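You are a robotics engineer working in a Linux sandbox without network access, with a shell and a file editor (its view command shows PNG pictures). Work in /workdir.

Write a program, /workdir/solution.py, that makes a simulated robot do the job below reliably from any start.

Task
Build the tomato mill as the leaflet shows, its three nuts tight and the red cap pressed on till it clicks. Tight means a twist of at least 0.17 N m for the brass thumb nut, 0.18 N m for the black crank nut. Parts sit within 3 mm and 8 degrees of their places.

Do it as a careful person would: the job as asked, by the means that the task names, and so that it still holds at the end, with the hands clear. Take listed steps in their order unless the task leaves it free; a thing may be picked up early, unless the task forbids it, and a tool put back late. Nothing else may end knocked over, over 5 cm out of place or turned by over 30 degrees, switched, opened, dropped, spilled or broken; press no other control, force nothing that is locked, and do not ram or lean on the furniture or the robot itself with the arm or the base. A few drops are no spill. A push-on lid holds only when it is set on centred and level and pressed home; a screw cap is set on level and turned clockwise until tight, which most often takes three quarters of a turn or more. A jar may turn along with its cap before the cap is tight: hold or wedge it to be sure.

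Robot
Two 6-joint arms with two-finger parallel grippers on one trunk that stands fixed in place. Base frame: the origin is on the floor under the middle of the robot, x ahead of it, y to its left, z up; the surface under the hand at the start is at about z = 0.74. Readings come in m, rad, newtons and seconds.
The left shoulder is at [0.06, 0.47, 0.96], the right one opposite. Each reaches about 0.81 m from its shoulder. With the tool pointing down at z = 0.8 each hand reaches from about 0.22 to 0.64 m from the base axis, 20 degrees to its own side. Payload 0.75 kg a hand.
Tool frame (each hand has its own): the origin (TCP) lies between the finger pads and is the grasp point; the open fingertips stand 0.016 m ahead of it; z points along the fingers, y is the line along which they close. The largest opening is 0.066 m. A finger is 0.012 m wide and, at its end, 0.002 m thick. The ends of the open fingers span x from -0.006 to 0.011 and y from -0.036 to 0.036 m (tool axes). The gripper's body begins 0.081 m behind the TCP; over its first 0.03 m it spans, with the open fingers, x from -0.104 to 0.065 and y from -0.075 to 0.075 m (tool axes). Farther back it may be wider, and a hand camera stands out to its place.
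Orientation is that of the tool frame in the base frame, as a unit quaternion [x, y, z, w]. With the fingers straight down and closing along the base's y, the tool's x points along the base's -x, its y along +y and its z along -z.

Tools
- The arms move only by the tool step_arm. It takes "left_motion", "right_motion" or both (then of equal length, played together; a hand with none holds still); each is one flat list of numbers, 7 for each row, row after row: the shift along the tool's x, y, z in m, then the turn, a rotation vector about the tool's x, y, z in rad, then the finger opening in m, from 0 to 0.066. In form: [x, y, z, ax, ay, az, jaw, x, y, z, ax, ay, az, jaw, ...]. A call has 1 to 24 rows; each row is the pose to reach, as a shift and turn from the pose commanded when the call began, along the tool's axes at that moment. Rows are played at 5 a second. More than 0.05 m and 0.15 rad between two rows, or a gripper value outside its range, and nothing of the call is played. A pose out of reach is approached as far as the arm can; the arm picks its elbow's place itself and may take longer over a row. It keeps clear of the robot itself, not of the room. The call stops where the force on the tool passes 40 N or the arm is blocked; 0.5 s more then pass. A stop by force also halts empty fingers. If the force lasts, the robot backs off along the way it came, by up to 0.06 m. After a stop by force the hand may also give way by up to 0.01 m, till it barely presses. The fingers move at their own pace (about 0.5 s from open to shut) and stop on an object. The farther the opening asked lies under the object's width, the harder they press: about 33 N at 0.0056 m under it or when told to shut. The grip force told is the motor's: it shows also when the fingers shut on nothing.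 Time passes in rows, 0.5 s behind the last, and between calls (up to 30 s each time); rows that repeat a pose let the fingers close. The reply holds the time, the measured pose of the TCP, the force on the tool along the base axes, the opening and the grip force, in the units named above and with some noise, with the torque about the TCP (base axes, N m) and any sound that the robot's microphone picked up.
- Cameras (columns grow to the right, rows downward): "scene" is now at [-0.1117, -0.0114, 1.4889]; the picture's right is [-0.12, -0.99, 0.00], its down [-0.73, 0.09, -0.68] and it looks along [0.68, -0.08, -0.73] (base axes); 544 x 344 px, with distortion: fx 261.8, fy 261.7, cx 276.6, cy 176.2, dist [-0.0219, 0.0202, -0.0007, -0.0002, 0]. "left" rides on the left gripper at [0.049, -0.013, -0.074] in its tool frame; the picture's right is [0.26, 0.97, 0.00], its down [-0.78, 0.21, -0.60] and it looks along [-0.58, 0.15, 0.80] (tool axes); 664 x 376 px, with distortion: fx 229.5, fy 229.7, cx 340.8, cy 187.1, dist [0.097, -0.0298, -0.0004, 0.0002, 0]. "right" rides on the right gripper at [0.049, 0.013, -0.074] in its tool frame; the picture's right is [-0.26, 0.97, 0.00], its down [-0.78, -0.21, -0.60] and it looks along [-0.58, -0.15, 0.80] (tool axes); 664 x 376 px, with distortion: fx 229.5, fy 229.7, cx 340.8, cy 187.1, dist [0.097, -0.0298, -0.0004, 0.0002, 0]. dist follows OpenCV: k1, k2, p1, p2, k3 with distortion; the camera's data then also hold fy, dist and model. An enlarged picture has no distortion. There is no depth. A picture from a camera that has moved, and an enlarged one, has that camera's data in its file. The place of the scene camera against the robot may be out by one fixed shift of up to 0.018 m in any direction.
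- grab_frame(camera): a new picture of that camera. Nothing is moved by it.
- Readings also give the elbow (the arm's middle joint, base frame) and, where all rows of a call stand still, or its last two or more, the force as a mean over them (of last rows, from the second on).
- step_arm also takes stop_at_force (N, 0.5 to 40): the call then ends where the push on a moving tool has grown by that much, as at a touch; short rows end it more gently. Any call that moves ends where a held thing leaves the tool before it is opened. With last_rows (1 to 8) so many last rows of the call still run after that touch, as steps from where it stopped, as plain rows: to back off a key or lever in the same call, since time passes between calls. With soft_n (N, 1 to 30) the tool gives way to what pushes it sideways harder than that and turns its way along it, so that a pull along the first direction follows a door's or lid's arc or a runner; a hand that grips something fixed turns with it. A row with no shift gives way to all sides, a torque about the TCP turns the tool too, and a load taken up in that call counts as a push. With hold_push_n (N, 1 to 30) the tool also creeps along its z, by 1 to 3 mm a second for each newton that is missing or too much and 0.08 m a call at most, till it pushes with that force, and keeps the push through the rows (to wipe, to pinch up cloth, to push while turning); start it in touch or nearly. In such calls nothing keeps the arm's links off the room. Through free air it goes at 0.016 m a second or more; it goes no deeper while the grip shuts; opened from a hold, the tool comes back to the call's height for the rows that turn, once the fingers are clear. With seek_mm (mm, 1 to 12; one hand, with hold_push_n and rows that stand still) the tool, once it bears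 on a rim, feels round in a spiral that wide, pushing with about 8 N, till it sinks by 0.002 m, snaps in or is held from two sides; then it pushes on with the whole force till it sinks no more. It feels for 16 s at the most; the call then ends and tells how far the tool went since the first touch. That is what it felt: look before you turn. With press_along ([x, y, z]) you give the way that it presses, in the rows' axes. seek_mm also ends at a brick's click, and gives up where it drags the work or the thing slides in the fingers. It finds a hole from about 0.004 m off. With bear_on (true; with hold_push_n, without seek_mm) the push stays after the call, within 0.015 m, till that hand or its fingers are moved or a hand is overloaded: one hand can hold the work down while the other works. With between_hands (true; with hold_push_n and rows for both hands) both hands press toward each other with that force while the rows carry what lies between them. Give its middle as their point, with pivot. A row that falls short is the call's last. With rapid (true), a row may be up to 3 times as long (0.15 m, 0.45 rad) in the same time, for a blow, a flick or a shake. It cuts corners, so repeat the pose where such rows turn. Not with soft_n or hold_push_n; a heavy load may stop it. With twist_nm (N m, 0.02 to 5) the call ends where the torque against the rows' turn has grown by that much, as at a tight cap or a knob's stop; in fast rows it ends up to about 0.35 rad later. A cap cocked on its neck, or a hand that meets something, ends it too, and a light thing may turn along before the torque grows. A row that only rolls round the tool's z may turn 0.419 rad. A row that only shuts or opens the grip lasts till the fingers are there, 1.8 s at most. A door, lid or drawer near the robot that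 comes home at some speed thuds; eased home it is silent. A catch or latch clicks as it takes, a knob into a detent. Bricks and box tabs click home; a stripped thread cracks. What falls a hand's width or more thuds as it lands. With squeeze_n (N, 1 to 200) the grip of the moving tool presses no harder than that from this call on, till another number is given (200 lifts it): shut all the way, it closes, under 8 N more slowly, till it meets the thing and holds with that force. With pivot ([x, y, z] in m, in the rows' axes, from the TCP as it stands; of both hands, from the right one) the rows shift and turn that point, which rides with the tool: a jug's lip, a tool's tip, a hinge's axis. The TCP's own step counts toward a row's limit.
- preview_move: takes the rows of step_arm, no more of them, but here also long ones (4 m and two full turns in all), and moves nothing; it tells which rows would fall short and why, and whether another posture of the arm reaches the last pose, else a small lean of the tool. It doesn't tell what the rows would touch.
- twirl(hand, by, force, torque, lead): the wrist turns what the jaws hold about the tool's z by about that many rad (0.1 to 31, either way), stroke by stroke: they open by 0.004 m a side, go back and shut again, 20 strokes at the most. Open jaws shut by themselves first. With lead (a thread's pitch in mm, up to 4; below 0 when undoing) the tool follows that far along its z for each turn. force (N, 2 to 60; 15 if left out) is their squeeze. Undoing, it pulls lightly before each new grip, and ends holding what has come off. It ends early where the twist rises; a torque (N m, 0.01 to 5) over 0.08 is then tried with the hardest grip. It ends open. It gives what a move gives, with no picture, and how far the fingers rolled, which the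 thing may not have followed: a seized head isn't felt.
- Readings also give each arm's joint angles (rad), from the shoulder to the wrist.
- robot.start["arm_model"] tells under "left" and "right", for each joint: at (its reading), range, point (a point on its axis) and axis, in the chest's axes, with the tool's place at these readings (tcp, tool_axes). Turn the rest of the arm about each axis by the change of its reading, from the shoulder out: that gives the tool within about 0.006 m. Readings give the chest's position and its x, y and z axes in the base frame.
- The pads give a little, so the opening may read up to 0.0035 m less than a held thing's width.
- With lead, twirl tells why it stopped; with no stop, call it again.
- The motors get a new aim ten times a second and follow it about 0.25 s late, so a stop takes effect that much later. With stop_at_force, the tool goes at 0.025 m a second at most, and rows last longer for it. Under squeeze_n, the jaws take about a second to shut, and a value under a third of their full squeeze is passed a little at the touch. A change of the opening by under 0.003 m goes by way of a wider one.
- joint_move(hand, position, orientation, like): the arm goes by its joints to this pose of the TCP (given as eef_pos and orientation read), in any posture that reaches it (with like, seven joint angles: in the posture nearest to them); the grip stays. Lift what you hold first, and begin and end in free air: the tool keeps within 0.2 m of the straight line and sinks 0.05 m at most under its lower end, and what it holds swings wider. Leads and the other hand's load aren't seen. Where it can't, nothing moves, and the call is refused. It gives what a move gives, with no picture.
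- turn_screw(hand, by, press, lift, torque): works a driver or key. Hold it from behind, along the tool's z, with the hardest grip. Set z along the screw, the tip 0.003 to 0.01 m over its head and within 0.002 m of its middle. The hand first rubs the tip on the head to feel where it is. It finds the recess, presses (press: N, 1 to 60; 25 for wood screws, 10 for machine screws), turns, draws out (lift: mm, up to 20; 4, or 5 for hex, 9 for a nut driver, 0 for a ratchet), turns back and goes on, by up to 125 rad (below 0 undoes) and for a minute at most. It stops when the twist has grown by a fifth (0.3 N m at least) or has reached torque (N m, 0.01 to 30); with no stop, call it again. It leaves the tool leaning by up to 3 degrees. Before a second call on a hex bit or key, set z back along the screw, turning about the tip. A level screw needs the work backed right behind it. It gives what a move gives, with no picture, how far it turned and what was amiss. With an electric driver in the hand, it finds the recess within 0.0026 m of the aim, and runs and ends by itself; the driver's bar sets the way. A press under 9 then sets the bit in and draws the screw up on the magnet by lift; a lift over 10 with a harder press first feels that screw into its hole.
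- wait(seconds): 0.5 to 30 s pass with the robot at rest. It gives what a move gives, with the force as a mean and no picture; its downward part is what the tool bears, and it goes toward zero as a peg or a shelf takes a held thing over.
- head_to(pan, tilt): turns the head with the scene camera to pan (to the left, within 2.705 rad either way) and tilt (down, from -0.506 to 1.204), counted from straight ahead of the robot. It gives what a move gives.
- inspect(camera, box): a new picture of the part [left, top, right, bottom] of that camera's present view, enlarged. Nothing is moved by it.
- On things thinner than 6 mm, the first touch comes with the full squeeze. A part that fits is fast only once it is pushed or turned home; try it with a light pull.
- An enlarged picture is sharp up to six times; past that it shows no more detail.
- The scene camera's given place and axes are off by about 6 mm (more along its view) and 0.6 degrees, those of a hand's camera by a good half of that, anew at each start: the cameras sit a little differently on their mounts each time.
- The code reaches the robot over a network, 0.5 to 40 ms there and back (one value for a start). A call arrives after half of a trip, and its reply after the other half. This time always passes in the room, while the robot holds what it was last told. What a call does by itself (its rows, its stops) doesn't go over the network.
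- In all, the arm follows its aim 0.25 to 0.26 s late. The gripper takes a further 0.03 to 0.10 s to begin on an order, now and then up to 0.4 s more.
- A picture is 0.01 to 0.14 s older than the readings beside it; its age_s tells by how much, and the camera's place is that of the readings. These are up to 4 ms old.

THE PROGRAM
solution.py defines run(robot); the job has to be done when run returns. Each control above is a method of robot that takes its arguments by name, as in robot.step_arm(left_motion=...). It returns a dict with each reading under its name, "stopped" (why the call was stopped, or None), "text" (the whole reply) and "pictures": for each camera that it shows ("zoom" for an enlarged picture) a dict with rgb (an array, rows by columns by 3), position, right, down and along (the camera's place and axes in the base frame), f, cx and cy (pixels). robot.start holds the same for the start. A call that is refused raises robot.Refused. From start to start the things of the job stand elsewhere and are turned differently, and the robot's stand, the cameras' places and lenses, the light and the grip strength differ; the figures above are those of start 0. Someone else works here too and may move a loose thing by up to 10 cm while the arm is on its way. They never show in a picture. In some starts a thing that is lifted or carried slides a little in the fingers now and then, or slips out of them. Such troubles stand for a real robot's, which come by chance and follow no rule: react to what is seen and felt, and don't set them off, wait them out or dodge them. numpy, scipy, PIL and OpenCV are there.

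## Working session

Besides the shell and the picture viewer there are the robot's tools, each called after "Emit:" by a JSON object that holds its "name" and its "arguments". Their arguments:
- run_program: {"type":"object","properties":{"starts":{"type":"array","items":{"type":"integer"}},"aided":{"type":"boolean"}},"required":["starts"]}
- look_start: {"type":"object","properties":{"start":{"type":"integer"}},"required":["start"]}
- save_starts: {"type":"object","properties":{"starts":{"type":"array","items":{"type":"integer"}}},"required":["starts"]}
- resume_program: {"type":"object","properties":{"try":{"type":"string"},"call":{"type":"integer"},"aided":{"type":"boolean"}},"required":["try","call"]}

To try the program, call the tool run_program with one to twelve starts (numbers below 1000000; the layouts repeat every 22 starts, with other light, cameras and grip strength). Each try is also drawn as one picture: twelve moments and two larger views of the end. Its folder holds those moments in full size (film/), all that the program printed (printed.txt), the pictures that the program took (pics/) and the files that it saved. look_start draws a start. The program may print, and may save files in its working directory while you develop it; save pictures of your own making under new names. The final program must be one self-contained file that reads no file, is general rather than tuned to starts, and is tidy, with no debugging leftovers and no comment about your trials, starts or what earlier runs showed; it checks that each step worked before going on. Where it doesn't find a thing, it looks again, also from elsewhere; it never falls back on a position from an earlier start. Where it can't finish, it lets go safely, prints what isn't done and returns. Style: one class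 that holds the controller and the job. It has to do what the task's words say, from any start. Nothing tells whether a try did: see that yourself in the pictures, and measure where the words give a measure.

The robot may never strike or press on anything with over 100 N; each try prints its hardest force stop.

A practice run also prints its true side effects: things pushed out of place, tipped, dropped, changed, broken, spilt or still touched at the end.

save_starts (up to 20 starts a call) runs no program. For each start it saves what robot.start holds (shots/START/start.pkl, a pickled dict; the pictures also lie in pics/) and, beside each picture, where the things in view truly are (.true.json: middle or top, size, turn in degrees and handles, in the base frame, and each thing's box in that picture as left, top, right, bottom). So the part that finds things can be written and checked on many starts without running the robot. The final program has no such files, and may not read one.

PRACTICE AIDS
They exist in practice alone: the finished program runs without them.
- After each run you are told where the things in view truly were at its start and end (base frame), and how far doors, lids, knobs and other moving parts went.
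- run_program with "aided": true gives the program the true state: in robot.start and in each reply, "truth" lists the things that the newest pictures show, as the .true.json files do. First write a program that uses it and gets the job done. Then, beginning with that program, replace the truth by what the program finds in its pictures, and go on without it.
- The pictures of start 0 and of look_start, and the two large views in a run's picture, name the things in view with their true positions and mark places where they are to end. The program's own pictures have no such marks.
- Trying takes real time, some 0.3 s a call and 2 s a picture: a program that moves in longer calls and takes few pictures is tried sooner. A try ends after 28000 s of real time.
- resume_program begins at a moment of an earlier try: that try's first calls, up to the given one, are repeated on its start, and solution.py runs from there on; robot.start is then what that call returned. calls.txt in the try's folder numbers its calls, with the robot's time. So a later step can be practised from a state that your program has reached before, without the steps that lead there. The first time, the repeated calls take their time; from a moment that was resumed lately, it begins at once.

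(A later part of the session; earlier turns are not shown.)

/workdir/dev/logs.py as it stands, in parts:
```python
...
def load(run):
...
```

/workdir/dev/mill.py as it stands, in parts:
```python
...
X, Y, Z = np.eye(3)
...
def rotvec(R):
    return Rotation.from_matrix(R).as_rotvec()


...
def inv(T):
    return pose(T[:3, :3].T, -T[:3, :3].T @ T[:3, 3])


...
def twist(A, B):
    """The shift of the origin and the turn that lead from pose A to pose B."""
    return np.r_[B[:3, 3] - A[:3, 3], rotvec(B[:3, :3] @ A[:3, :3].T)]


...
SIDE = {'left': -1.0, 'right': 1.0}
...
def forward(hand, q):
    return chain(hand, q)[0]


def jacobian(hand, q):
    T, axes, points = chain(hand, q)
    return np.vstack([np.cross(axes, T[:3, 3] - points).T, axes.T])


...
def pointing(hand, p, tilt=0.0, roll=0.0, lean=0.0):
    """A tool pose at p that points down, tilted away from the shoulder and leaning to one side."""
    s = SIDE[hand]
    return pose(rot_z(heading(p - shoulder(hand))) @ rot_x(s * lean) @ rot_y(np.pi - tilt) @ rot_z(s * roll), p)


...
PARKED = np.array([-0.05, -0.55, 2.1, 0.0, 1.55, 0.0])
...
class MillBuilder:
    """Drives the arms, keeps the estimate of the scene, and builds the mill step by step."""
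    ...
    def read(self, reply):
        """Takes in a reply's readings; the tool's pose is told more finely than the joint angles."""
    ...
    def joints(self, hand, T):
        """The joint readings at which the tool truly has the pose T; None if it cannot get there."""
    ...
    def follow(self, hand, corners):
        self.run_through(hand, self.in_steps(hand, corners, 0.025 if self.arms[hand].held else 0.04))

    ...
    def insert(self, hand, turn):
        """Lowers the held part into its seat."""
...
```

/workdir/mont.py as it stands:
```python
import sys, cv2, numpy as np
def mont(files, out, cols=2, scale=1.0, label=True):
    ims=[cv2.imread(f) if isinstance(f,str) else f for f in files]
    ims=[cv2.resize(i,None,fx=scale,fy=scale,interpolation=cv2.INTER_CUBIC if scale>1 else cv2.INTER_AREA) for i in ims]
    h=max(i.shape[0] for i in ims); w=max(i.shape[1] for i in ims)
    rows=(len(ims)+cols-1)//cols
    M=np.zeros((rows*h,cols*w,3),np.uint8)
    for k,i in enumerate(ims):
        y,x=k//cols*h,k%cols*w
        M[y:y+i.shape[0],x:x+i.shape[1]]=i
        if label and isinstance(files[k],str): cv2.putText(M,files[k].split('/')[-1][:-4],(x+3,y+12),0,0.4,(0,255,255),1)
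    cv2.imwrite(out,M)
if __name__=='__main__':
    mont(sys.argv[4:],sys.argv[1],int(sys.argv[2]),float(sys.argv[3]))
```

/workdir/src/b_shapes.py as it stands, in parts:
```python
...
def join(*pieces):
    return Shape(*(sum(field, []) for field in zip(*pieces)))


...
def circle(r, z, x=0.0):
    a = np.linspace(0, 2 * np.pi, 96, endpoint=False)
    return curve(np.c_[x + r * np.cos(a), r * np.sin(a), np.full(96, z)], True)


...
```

```bash
cd /workdir; ./lg 018 188 256| grep  "^[0-9]*  \. " | sed 's/ w .*//; s/tilt//;s/yaw//;s/off//' | paste - - ; python mont.py v/a.png 2 0.8 runs/018_start18/ov/{0185*,0290*,0357*,0403*,0433*,0356*}
```

```text
189  . 0.0  [-0.1 1.5 24.9]  0.1  0.3 F [-1.9 -6.2 -2.8]	190  . 0.7  [ 0.1 2.2 25.1]  0.3  0.1 F [ 1. 2. -2.]
191  . 1.4  [-0. 0.5 24.4]  0.2  0.1 F [ 1.3 3. -0.8]	192  . 3.0  [ 1.5 2. 27.1]  0.6  -0.1 F [0.2 1.8 0.3]
193  . 0.0  [ 0.8 1.2 26.7]  0.4  0.1 F [ 1.3 6.5 -2.1]	194  . 0.7  [ 0.7 0.9 26.6]  0.3  -0.0 F [ 0.8 4.9 -2. ]
195  . 1.4  [ 0.8 1.4 26.5]  0.4  0.0 F [ 1.4 5.7 -2.7]	196  . 3.0  [ 1.5 -0.2 26.7]  0.6  -0.2 F [ 0.2 -0.3 -2.6]
197  . 0.0  [ 1.7 1.6 26.6]  0.6  0.2 F [ 0.3 4. -2.5]	198  . 0.7  [-0.1 0.9 25.6]  0.1  0.1 F [ 0.7 5.3 -3.6]
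199  . 0.0  [ 1.1 0.2 25.8]  0.1  -0.0 F [-0.6 -0.3 -2.1]	200  . 0.7  [ 1. 1. 25.9]  0.2  -0.1 F [ 1.6 3. -2.1]
201  . 1.4  [ 0.9 1. 26. ]  0.2  -0.1 F [ 0.8 3.4 -2. ]	208  . 0.0  [ 1.7 1.2 25.1]  0.5  0.0 F [ 0.1 -1.1 -0.4]
209  . 0.7  [ 1. -0. 23.9]  0.3  -0.2 F [-0.7 -5.6 -1.8]	210  . 0.0  [ 0.9 1. 23.5]  0.4  -0.1 F [-0.8 -2.2 -0.9]
211  . 0.7  [ 0.5 -0.7 23.4]  0.2  -0.2 F [-0.7 -2.5 -0.7]	212  . 1.4  [ 0.5 -1.1 22.7]  0.2  -0.2 F [-2. -5.7 -0.1]
213  . 0.0  [ 0.6 0.7 22.1]  0.2  -0.1 F [ 0. -1.4 0. ]	214  . 0.0  [ 0.7 0.6 22.3]  0.2  -0.1 F [ 2. 6. -2.6]
215  . 0.7  [ 0.9 1.3 22.4]  0.3  -0.1 F [ 2. 5.4 -2.3]	216  . 1.4  [ 0.8 1.4 22.4]  0.3  -0.1 F [ 2.1 6.3 -1.6]
217  . 3.0  [ 2.6 2.9 25.7]  0.8  -0.3 F [-0.3 -1.4 -1.2]	218  . 0.0  [ 0.5 1. 25. ]  0.2  0.2 F [ 1. 5. -3.3]
219  . 0.0  [ 1. 2.9 24.8]  0.4  0.1 F [ 0.8 2.7 -2.2]	220  . 0.7  [ 0.8 1.3 24.9]  0.2  -0.1 F [ 1.8 4.2 -2.2]
221  . 1.4  [ 0.7 0.8 25. ]  0.2  -0.1 F [ 1.2 3. -2.5]	222  . 3.0  [ 0.4 -0.9 25.6]  0.5  -0.4 F [-0.6 -2.8 -1.9]
223  . 0.0  [ 0.5 0.6 25.4]  0.3  -0.0 F [ 0.4 2.1 -3. ]	224  . 0.7  [ 0.6 1.1 25.4]  0.3  0.0 F [ 1.3 3.7 -2.4]
225  . 1.4  [ 0.8 1.7 25.7]  0.4  0.1 F [ 1.6 2.9 -1.8]	236  . 0.0  [-0.2 0.7 23.9]  0.2  -0.1 F [ 2.4 6.3 -2.7]
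237  . 0.0  [ 0. 0.2 23. ]  0.2  0.3 F [-2.5 -2.6 -0.4]	238  . 0.0  [ 0.1 0.5 22.4]  0.2  0.3 F [-2. -2.8 0.2]
239  . 0.0  [-0.8 0.8 21.4]  0.2  -0.2 F [ 1.5 3.8 -0.6]	240  . 0.0  [-0.4 -0. 18.7]  0.1  0.2 F [-0.7 -3.1 -0.3]
241  . 0.0  [-0. -0.3 17.6]  0.1  0.2 F [-0.9 1.1 0.4]	242  . 0.0  [-0.2 -0.2 16.3]  0.1  0.1 F [-1.8 -3.6 -1.1]
243  . 0.0  [-0.7 0.1 13.9]  0.1  0.1 F [-0.2 -0.5 -0.8]	244  . 0.0  [-0.2 0.5 12.9]  0.1  0.1 F [-0.7 0.5 0.4]
245  . 0.0  [-0.8 -0.1 8.9]  0.0  -0.0 F [ 0. 5.7 -1.3]	246  . 0.0  [-0.6 0.3 8. ]  0.1  0.0 F [-2.6 -5.8 -1.5]
247  . 0.0  [-1.1 -0.3 5.9]  0.1  0.1 F [-1. 1.5 -0.8]	248  . 0.0  [-0.4 0.7 3.1]  0.1  0.1 F [-3.3 -6.4 -1.3]
249  . 0.0  [0.1 1. 2. ]  0.2  0.0 F [ 1.9 5.9 -2.6]	250  . 0.0  [-0.1 0.9 0.3]  0.1  0.2 F [ 0.8 4.3 -0.7]
251  . 0.0  [-0.1 1. -0.6]  0.1  0.3 F [-0.6 -0.5 2. ]	252  . 0.0  [ 0. 0.9 -0.7]  0.1  0.2 F [-2.1 -4.5 2.2]
253  . 0.7  [ 0.1 0.7 -1.2]  0.1  0.1 F [-1.6 -5.1 2.2]	254  . 0.0  [ 0.1 0.8 -1.1]  0.2  0.1 F [-1.4 -2.7 2.5]
255  . 0.7  [ 0.2 0.9 -1.2]  0.2  0.1 F [-1.1 -1.3 3. ]	256  . 1.4  [ 0.1 0.7 -1.1]  0.2  0.1 F [-0.2 2.5 1.7]
```

View /workdir/v/a.png

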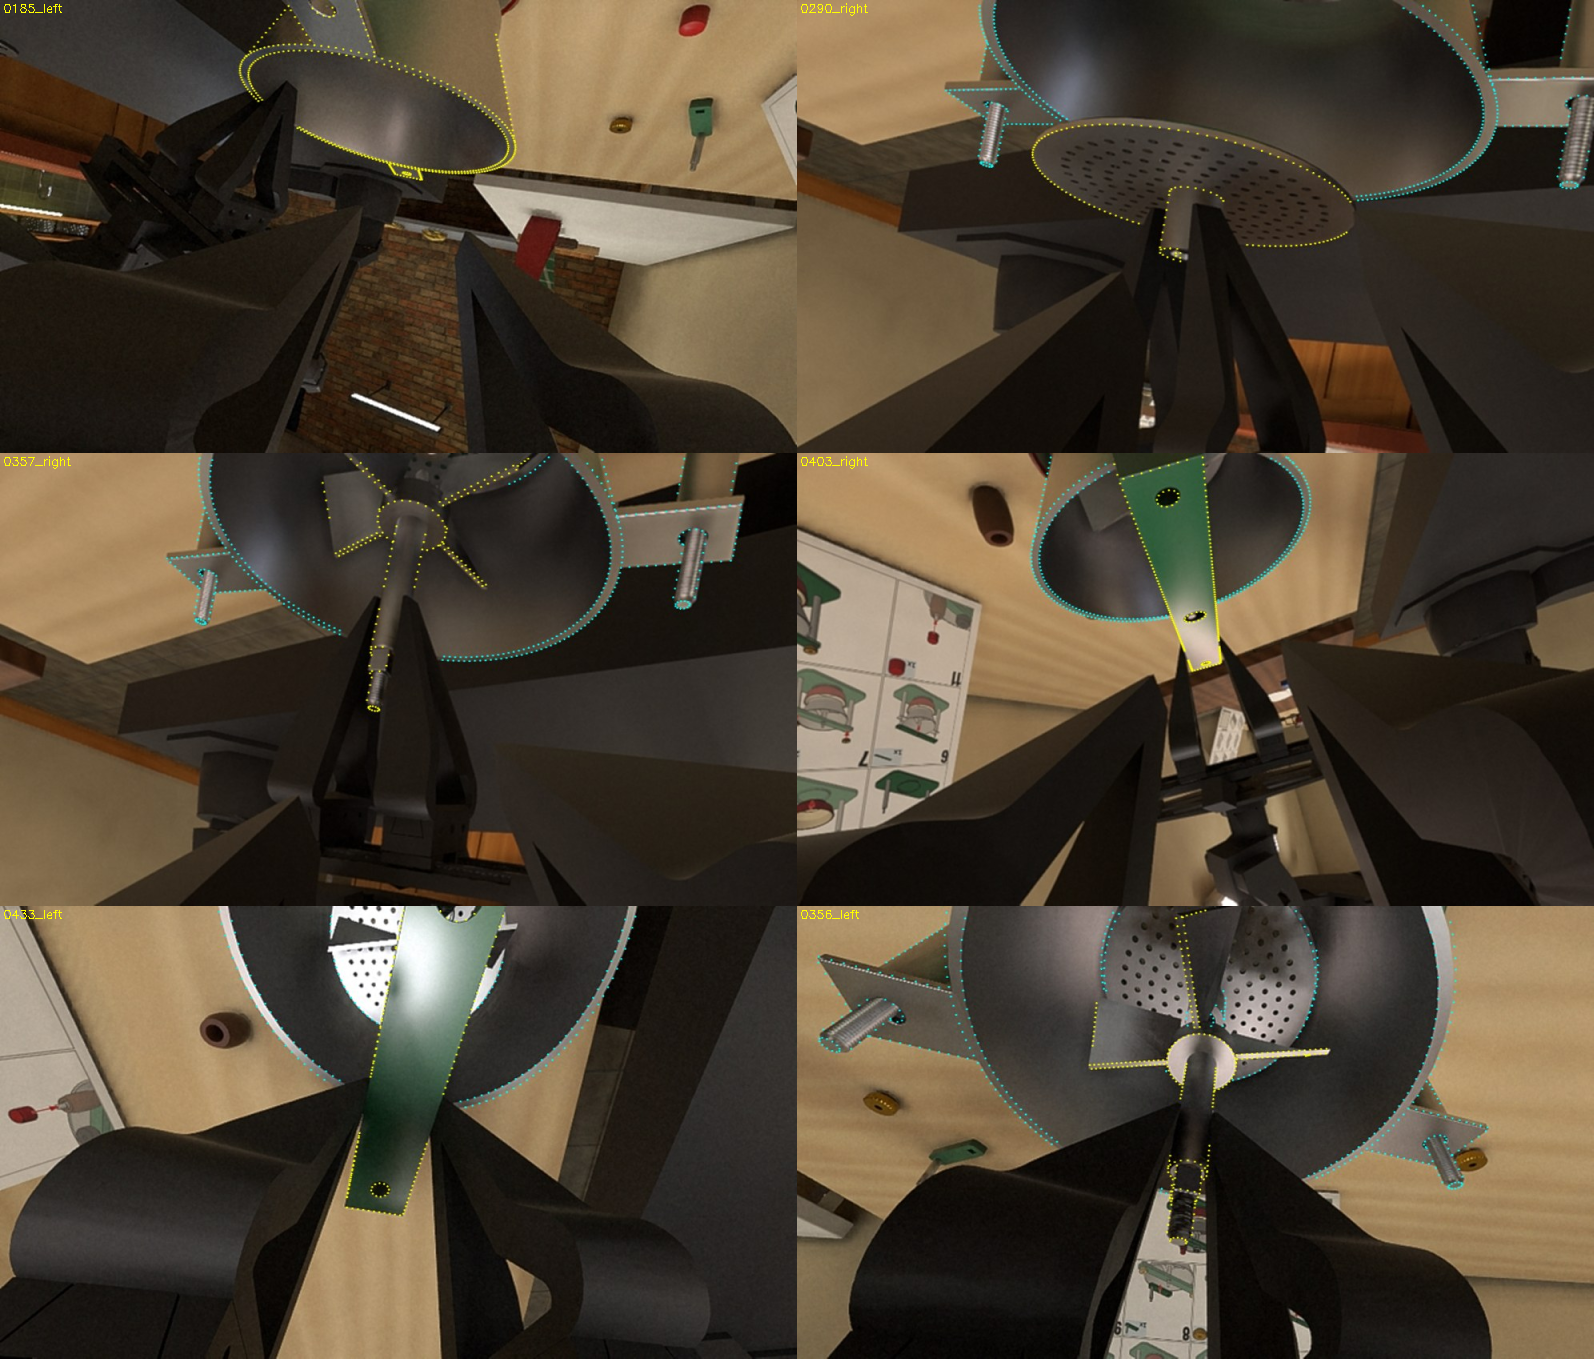

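```bash
cd /workdir; cat > solution.py <<'EOF'
import sys, pickle; sys.path.insert(0,'/workdir/dev')
from mill import *
def run(robot):
    m=MillBuilder(robot); rec=[]
    for h in SIDE: m.follow(h,[m.arms[h].q,PARKED])
    def raw(h,aim,n=1,tag=0):
        a=m.arms[h]; T=inv(forward(h,a.aim))@forward(h,aim)
        r=m.read(robot.step_arm(**{h+'_motion':[float(v) for v in (*T[:3,3],*rotvec(T[:3,:3]),0.066)]*n})); a.aim=aim
        rec.append(dict(h=h,tag=tag,aim=aim,q=a.q,qr=np.delete(np.array(r[h+'_joint angles']),2),F=a.force,tq=np.array(r[h+'_ft_torque']),t=r['clock']))
    for h,p,tilt,roll in (('right',[0.36,-0.05,0.93],0,0.5),('left',[0.38,0.15,0.95],0.3,-1.0)):
        a=m.arms[h]; T0=pointing(h,np.array(p),tilt,roll); m.follow(h,[a.q,m.joints(h,T0)])
        d=np.array([1,1.5,-1.5,1,1,1])*1e-3
        for s,n,rows in ((1,30,1),(-1,40,1),(1,30,3)):
            for k in range(n): raw(h,a.aim+s*d,rows,s)
            for k in range(3): raw(h,a.aim,5,0)
        m.follow(h,[a.q,PARKED])
    pickle.dump(rec,open('rec.pkl','wb'))
EOF
```

```text
(no output)
```

Emit:
{"name": "run_program", "arguments": {"starts": [18]}}

```text
start 18: the program ran to its end; ended at 219 s after 224 calls; force stops 0; side effects: none; picture: runs/019_start18/film.png
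truly, at the start (base frame, m): tomato mill stand middle [0.398, 0.05, 0.819], turned -90.0 degrees; sauce bowl middle [0.282, 0.274, 0.766], turned -172.0 degrees; mill hopper middle [0.328, -0.292, 0.773], turned 112.0 degrees; sieve disc middle [0.301, 0.473, 0.75], turned -121.0 degrees; mill rotor middle [0.463, 0.291, 0.786], turned -88.0 degrees; mill bridge middle [0.26, 0.035, 0.745], turned -100.0 degrees; mill crank middle [0.572, -0.313, 0.767], turned -70.0 degrees; wooden grip middle [0.499, 0.045, 0.758], turned 159.0 degrees; brass thumb nut middle [0.549, 0.252, 0.746], turned 0.0 degrees; brass thumb nut middle [0.492, -0.337, 0.746], turned -158.0 degrees; black crank nut middle [0.532, -0.034, 0.747], turned -3.0 degrees; red grip cap middle [0.513, -0.149, 0.747], turned 146.0 degrees; tomato mill leaflet middle [0.713, -0.067, 0.873], turned -92.0 degrees
truly, at the end (base frame, m): tomato mill stand middle [0.398, 0.05, 0.819], turned -90.0 degrees; sauce bowl middle [0.282, 0.274, 0.766], turned -172.0 degrees; mill hopper middle [0.328, -0.292, 0.773], turned 112.0 degrees; sieve disc middle [0.301, 0.473, 0.75], turned -121.0 degrees; mill rotor middle [0.463, 0.291, 0.786], turned -88.0 degrees; mill bridge middle [0.26, 0.035, 0.745], turned -100.0 degrees; mill crank middle [0.572, -0.313, 0.767], turned -70.0 degrees; wooden grip middle [0.499, 0.045, 0.758], turned 159.0 degrees; brass thumb nut middle [0.549, 0.252, 0.746], turned 0.0 degrees; brass thumb nut middle [0.492, -0.337, 0.746], turned -158.0 degrees; black crank nut middle [0.532, -0.034, 0.747], turned -3.0 degrees; red grip cap middle [0.513, -0.149, 0.747], turned 146.0 degrees
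```

```bash
cd /workdir; cat > dev/c1.py <<'EOF'
from data import *
import matplotlib; matplotlib.use('Agg'); import matplotlib.pyplot as plt
R=pickle.load(open(glob.glob('/workdir/runs/019*/rec.pkl')[0],'rb'))
fig,ax=plt.subplots(4,6,figsize=(18,10))
for k,h in enumerate(('right','left')):
    r=[x for x in R if x['h']==h]; A=np.array([x['aim'] for x in r]); Q=np.array([x['q'] for x in r])
    tau=np.array([jacobian(h,x['q']).T@np.r_[x['F'],x['tq']] for x in r])
    for j in range(6):
        ax[2*k,j].plot((A[:,j]-A[0,j])*1e3,(Q[:,j]-A[0,j])*1e3,'.-',ms=4,lw=.5); ax[2*k,j].grid(); ax[2*k+1,j].plot((A-Q)[:,j]*1e3,tau[:,j],'.',ms=4); ax[2*k+1,j].grid()
plt.tight_layout(); plt.savefig('/workdir/v/a.png',dpi=90)
EOF
cd dev; python c1.py
```

```text
Traceback (most recent call last):
  File "/workdir/dev/c1.py", line 2, in <module>
    import matplotlib; matplotlib.use('Agg'); import matplotlib.pyplot as plt
    ^^^^^^^^^^^^^^^^^
ModuleNotFoundError: No module named 'matplotlib'
```

```bash
cd /workdir; cat > dev/plot.py <<'EOF'
import numpy as np, cv2
def panel(series,w=300,h=230,title=''):
    im=np.full((h,w,3),255,np.uint8); X=np.concatenate([s[0] for s in series]); Y=np.concatenate([s[1] for s in series])
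    x0,x1,y0,y1=X.min(),X.max()+1e-9,Y.min(),Y.max()+1e-9
    for k,(x,y,*line) in enumerate(series):
        c=[(200,0,0),(0,0,220),(0,150,0),(0,140,255)][k%4]
        P=np.c_[10+(np.array(x)-x0)/(x1-x0)*(w-20),h-10-(np.array(y)-y0)/(y1-y0)*(h-35)].round().astype(np.int32)
        if line: cv2.polylines(im,[P],False,(190,190,190),1)
        for p in P: cv2.circle(im,tuple(p.tolist()),2,c,-1)
    cv2.putText(im,'%s x %.1f..%.1f y %.2f..%.2f'%(title,x0,x1,y0,y1),(3,12),0,0.38,(0,0,0),1); cv2.rectangle(im,(0,0),(w-1,h-1),(0,0,0),1)
    return im
def grid(rows,f='/workdir/v/a.png'): cv2.imwrite(f,np.vstack([np.hstack(r) for r in rows]))
EOF
cat > dev/c1.py <<'EOF'
from data import *
from plot import *
R=pickle.load(open(glob.glob('/workdir/runs/019*/rec.pkl')[0],'rb')); rows=[]
for k,h in enumerate(('right','left')):
    r=[x for x in R if x['h']==h]; A=np.array([x['aim'] for x in r]); Q=np.array([x['q'] for x in r])
    tau=np.array([jacobian(h,x['q']).T@np.r_[x['F'],x['tq']] for x in r])
    rows.append([panel([((A[:,j]-A[0,j])*1e3,(Q[:,j]-A[0,j])*1e3,1)],title='q%d'%j) for j in range(6)])
    rows.append([panel([(np.arange(len(A)),(A-Q)[:,j]*1e3,1)],title='lag') for j in range(6)])
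    rows.append([panel([((A-Q)[:,j]*1e3,tau[:,j])],title='tau/lag',h=150) for j in range(6)])
grid(rows)
EOF
cd dev; python c1.py
```

```text
(no output)
```

View /workdir/v/a.png

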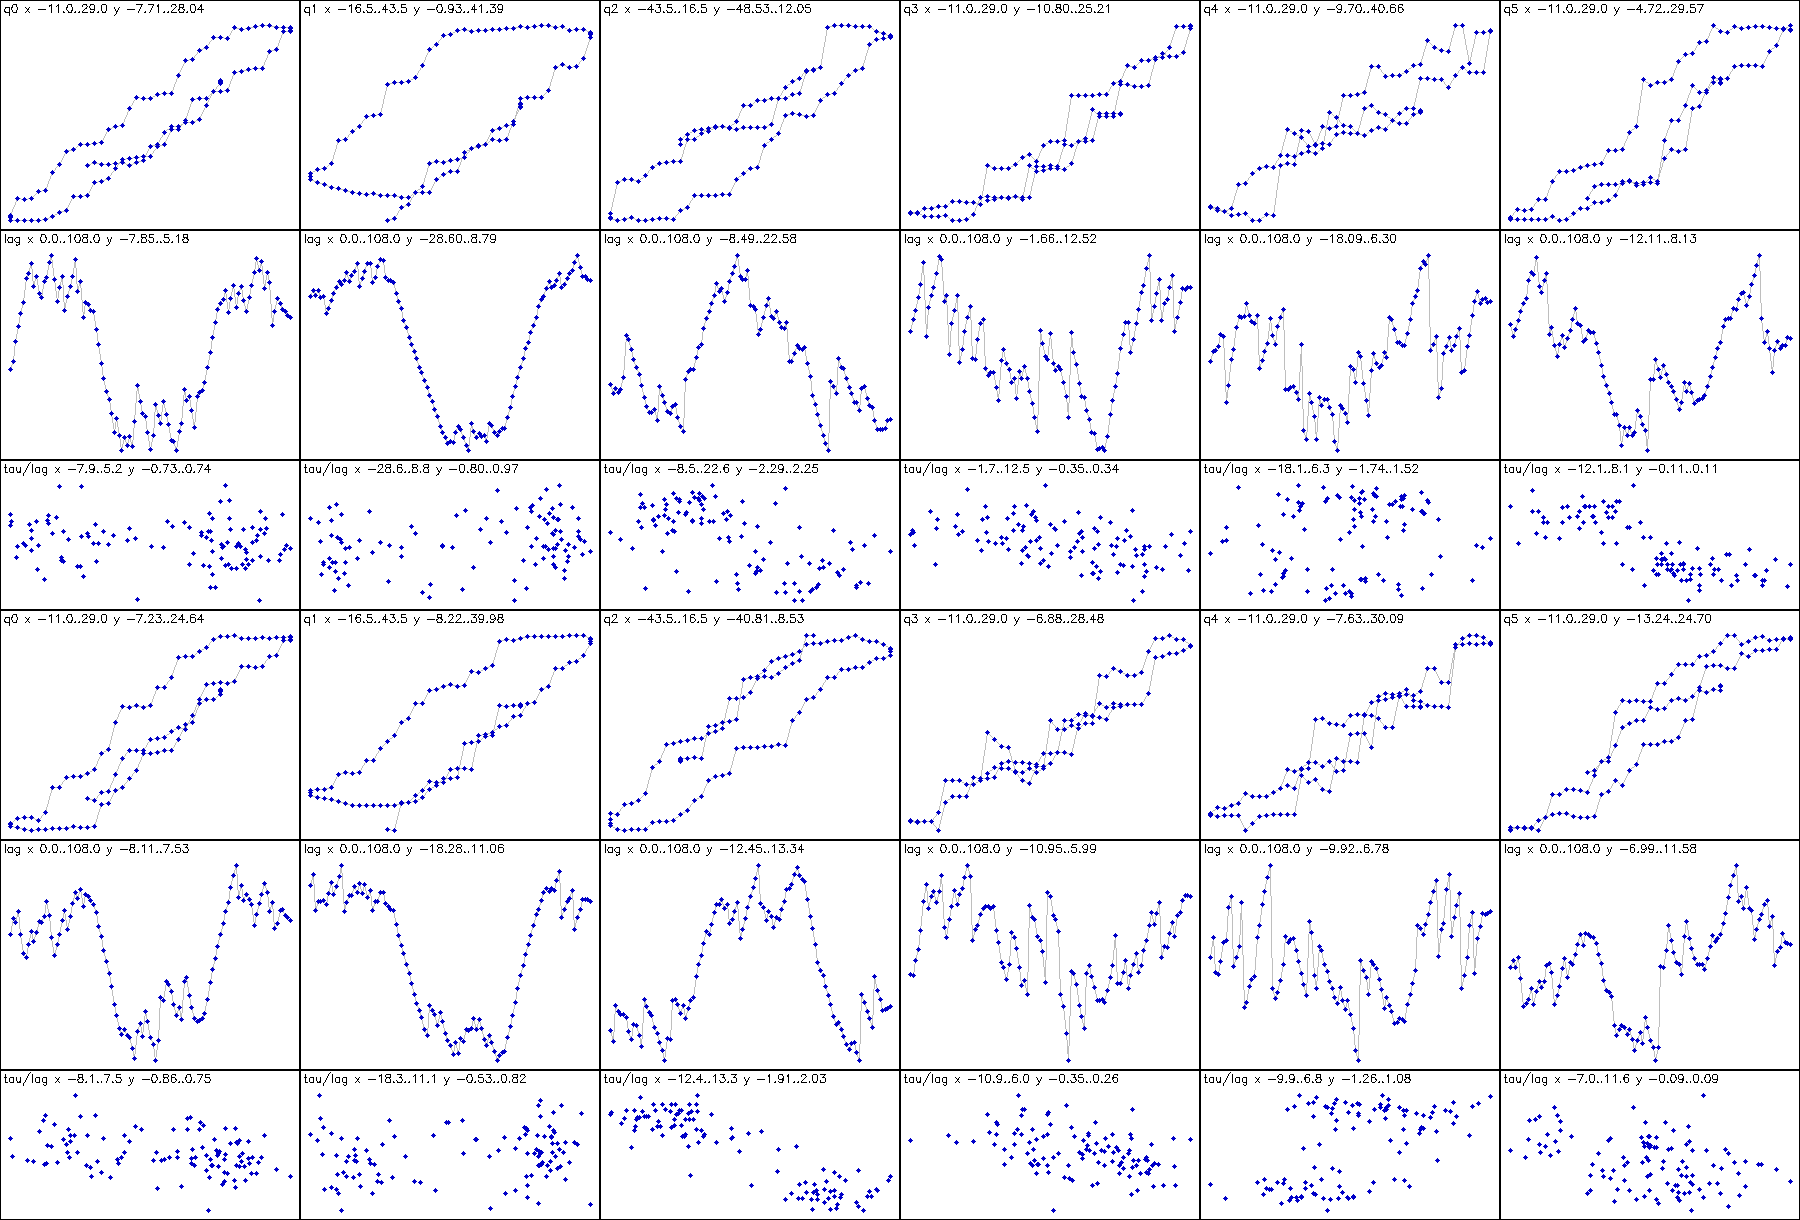

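```bash
cd /workdir; cat > dev/c1.py <<'EOF'
from data import *
np.set_printoptions(precision=1)
R=pickle.load(open(glob.glob('/workdir/runs/019*/rec.pkl')[0],'rb')); rows=[]
for k,h in enumerate(('right',)):
    r=[x for x in R if x['h']==h]; A=np.array([x['aim'] for x in r]); Q=np.array([x['q'] for x in r]); QR=np.array([x['qr'] for x in r])
    for i in list(range(10,36))+list(range(88,109)): print(i,' '.join('%5.1f'%v for v in (Q[i]-Q[i-1])*1e3),'|',' '.join('%3.0f'%v for v in (QR[i]-QR[i-1])*1e3),'|',' '.join('%5.1f'%v for v in twist(forward(h,Q[i-1]),forward(h,Q[i]))[:3]*1e3))
    print(twist(forward(h,A[10]),forward(h,A[11]))*1e3)
EOF
cd dev; python c1.py
```

```text
10   0.3   0.2  -0.2  -0.1  -1.8  -0.8 |   0   0   0   0  -1   0 |   0.1   0.4  -0.0
11   2.1   0.4  -0.4  -0.2  -0.4   4.1 |   3   0   0   0   0   4 |  -0.8   0.7  -0.1
12   1.2   2.1   0.3   1.2   1.2   1.5 |   0   3   0   1   0   2 |  -0.9   0.2  -1.2
13  -0.0   0.6   0.4   4.0   0.9  -0.3 |   0   0   0   4   1   0 |  -0.8   0.2  -0.5
14   0.7   0.1  -0.0   0.6  -0.6   0.3 |   2   0   0   0   0   0 |  -0.3   0.4  -0.1
15   0.0   3.2  -0.6   5.3   2.4   7.3 |   0   4   0   5   2   7 |  -1.1   0.2  -1.5
16   0.5   0.4  -1.6  -1.2   1.8   0.3 |   0   0  -2   0   2   0 |  -0.0   0.0   0.3
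17   2.6   0.7  -1.9   0.1   1.3   2.8 |   2   1  -1   0   2   3 |  -1.0   0.9   0.2
18   2.4   0.0   0.3  -0.1   0.0   2.2 |   3   0   0   0   0   2 |  -1.1   0.7  -0.1
19   0.1   5.8  -7.0   5.9   7.6  -0.3 |   0   6  -7   5   7   0 |  -1.0   0.7  -1.0
20   0.2   0.0  -0.0   0.1  -0.0   0.1 |   0   0   0   0   0   0 |  -0.1   0.1  -0.0
21   3.3   0.0  -0.3  -0.4  -0.1   2.2 |   4   0   0   0   0   3 |  -1.3   1.0   0.1
22   0.1   0.1  -0.1   0.0  -0.1   0.0 |   0   0   0   0   0   0 |  -0.0   0.1  -0.0
23   0.4   1.5  -1.2   0.2  -2.1   0.2 |   0   1  -2   0  -2   0 |   0.2   0.7  -0.4
24   0.3   5.0  -2.6   4.8   3.1  -0.1 |   0   6  -2   4   3   0 |  -1.0   0.5  -1.9
25  -0.1   0.6  -1.8   1.1   2.1  -0.1 |   0   0  -2   1   2   0 |  -0.1   0.1   0.2
26   3.1  -0.6   0.5  -0.5  -1.3   2.6 |   3   0   0   0  -2   2 |  -1.2   1.0   0.2
27   0.4   0.2  -0.0  -0.1  -0.1   1.2 |   0   0   0   0   0   2 |  -0.1   0.1  -0.1
28   3.4   1.7  -0.8   0.7   0.0   2.6 |   4   1  -1   0   0   2 |  -1.5   1.2  -0.7
29  -0.0   4.6  -9.8   4.5  11.0   0.8 |   0   6  -9   6  11   0 |  -0.8   0.5   0.5
30   0.1   0.6  -1.2   0.5   0.0  -1.0 |   0   0  -2   0   0   0 |   0.0   0.3   0.1
31   0.4   0.2  -0.3  -0.2  -0.2   0.2 |   2   0   0   0   0   0 |  -0.1   0.2  -0.0
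32   0.1   0.2  -0.1   0.0  -0.2   0.0 |   0   0   0   0   0   0 |  -0.0   0.1  -0.1
33   0.2   0.7  -0.5   0.1  -0.2   0.1 |   0   1   0   0   0   0 |  -0.0   0.2  -0.2
34   0.0   0.1   0.0  -0.0  -0.1  -0.0 |   0   0   0   0   0   0 |   0.0   0.0  -0.1
35   0.3  -0.3   0.9  -3.9  -7.9   0.3 |   0   0   0  -4  -9   0 |   1.3   0.8  -0.1
88   0.0  -0.5  -7.0   0.0   8.6  -0.0 |   0   0  -7   0   9   0 |  -0.0  -0.0   2.3
89   0.6   0.1  -0.2  -0.2  -0.1   0.3 |   2   0   0   0   0   0 |  -0.2   0.2  -0.0
90   1.9   1.0  -1.3   0.5  -3.3   0.9 |   1   0  -2   0  -4   0 |  -0.3   1.4  -0.1
91   1.7  -0.1   0.1  -0.2   0.1   2.4 |   2   0   0   0   0   3 |  -0.7   0.5   0.0
92   0.1   0.1  -0.1   0.0  -0.1   0.0 |   0   0   0   0   0   0 |  -0.0   0.1  -0.0
93   0.2   2.8  -0.5   5.7   2.6  -0.3 |   0   3   0   6   4   0 |  -1.3   0.3  -1.3
94   0.1   1.0  -0.1  -0.0   0.3   0.1 |   0   0   0   0   0   0 |  -0.1  -0.0  -0.5
95   0.1   0.6  -1.5   0.1  -0.0   0.0 |   0   2  -2   0   0   0 |   0.2   0.3   0.1
96   1.8   0.1  -0.2  -0.1  -0.1  -0.1 |   2   0   0   0   0   0 |  -0.7   0.6  -0.0
97   0.4   4.1  -5.1   4.0   6.5   7.5 |   0   3  -5   5   7   7 |  -0.9   0.4  -0.6
98   2.9   0.9  -1.7  -0.2   0.8   3.4 |   3   2  -2   0   0   4 |  -1.1   1.0   0.0
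99  -0.1   0.4   0.3   0.7  -2.0  -0.1 |   0   0   0   0  -2   0 |   0.1   0.3  -0.3
100   1.6   0.5  -0.3   0.1  -0.4   2.8 |   2   0   0   0   0   2 |  -0.6   0.6  -0.2
101   3.9   1.0  -1.2   0.1  -1.5   3.5 |   4   2   0   0  -2   3 |  -1.4   1.6  -0.1
102   0.1  -0.1   0.6   5.1  -0.8  -1.3 |   0   0   0   5   0   0 |  -0.8   0.6  -0.1
103   0.1   0.2  -0.1   0.0  -0.2   0.0 |   0   0   0   0   0   0 |  -0.0   0.1  -0.1
104   1.4   3.9  -1.4  -0.1   2.5   1.7 |   1   3  -2   0   2   2 |  -0.7   0.2  -1.6
105   1.4   3.1  -1.5   0.0   0.5   0.7 |   2   4  -1   0   0   0 |  -0.5   0.6  -1.2
106   0.1   0.1  -0.1   0.0  -0.1   0.0 |   0   0   0   0   0   0 |  -0.0   0.1  -0.0
107   0.3   0.5  -1.3  -0.1   0.5  -0.8 |   0   0  -2   0   0   0 |  -0.0   0.2   0.1
108   0.1   0.1  -0.1   0.0  -0.1   0.0 |   0   0   0   0   0   0 |  -0.0   0.1  -0.0
[-0.5  0.5 -0.3 -0.3  1.4 -0.1]
```

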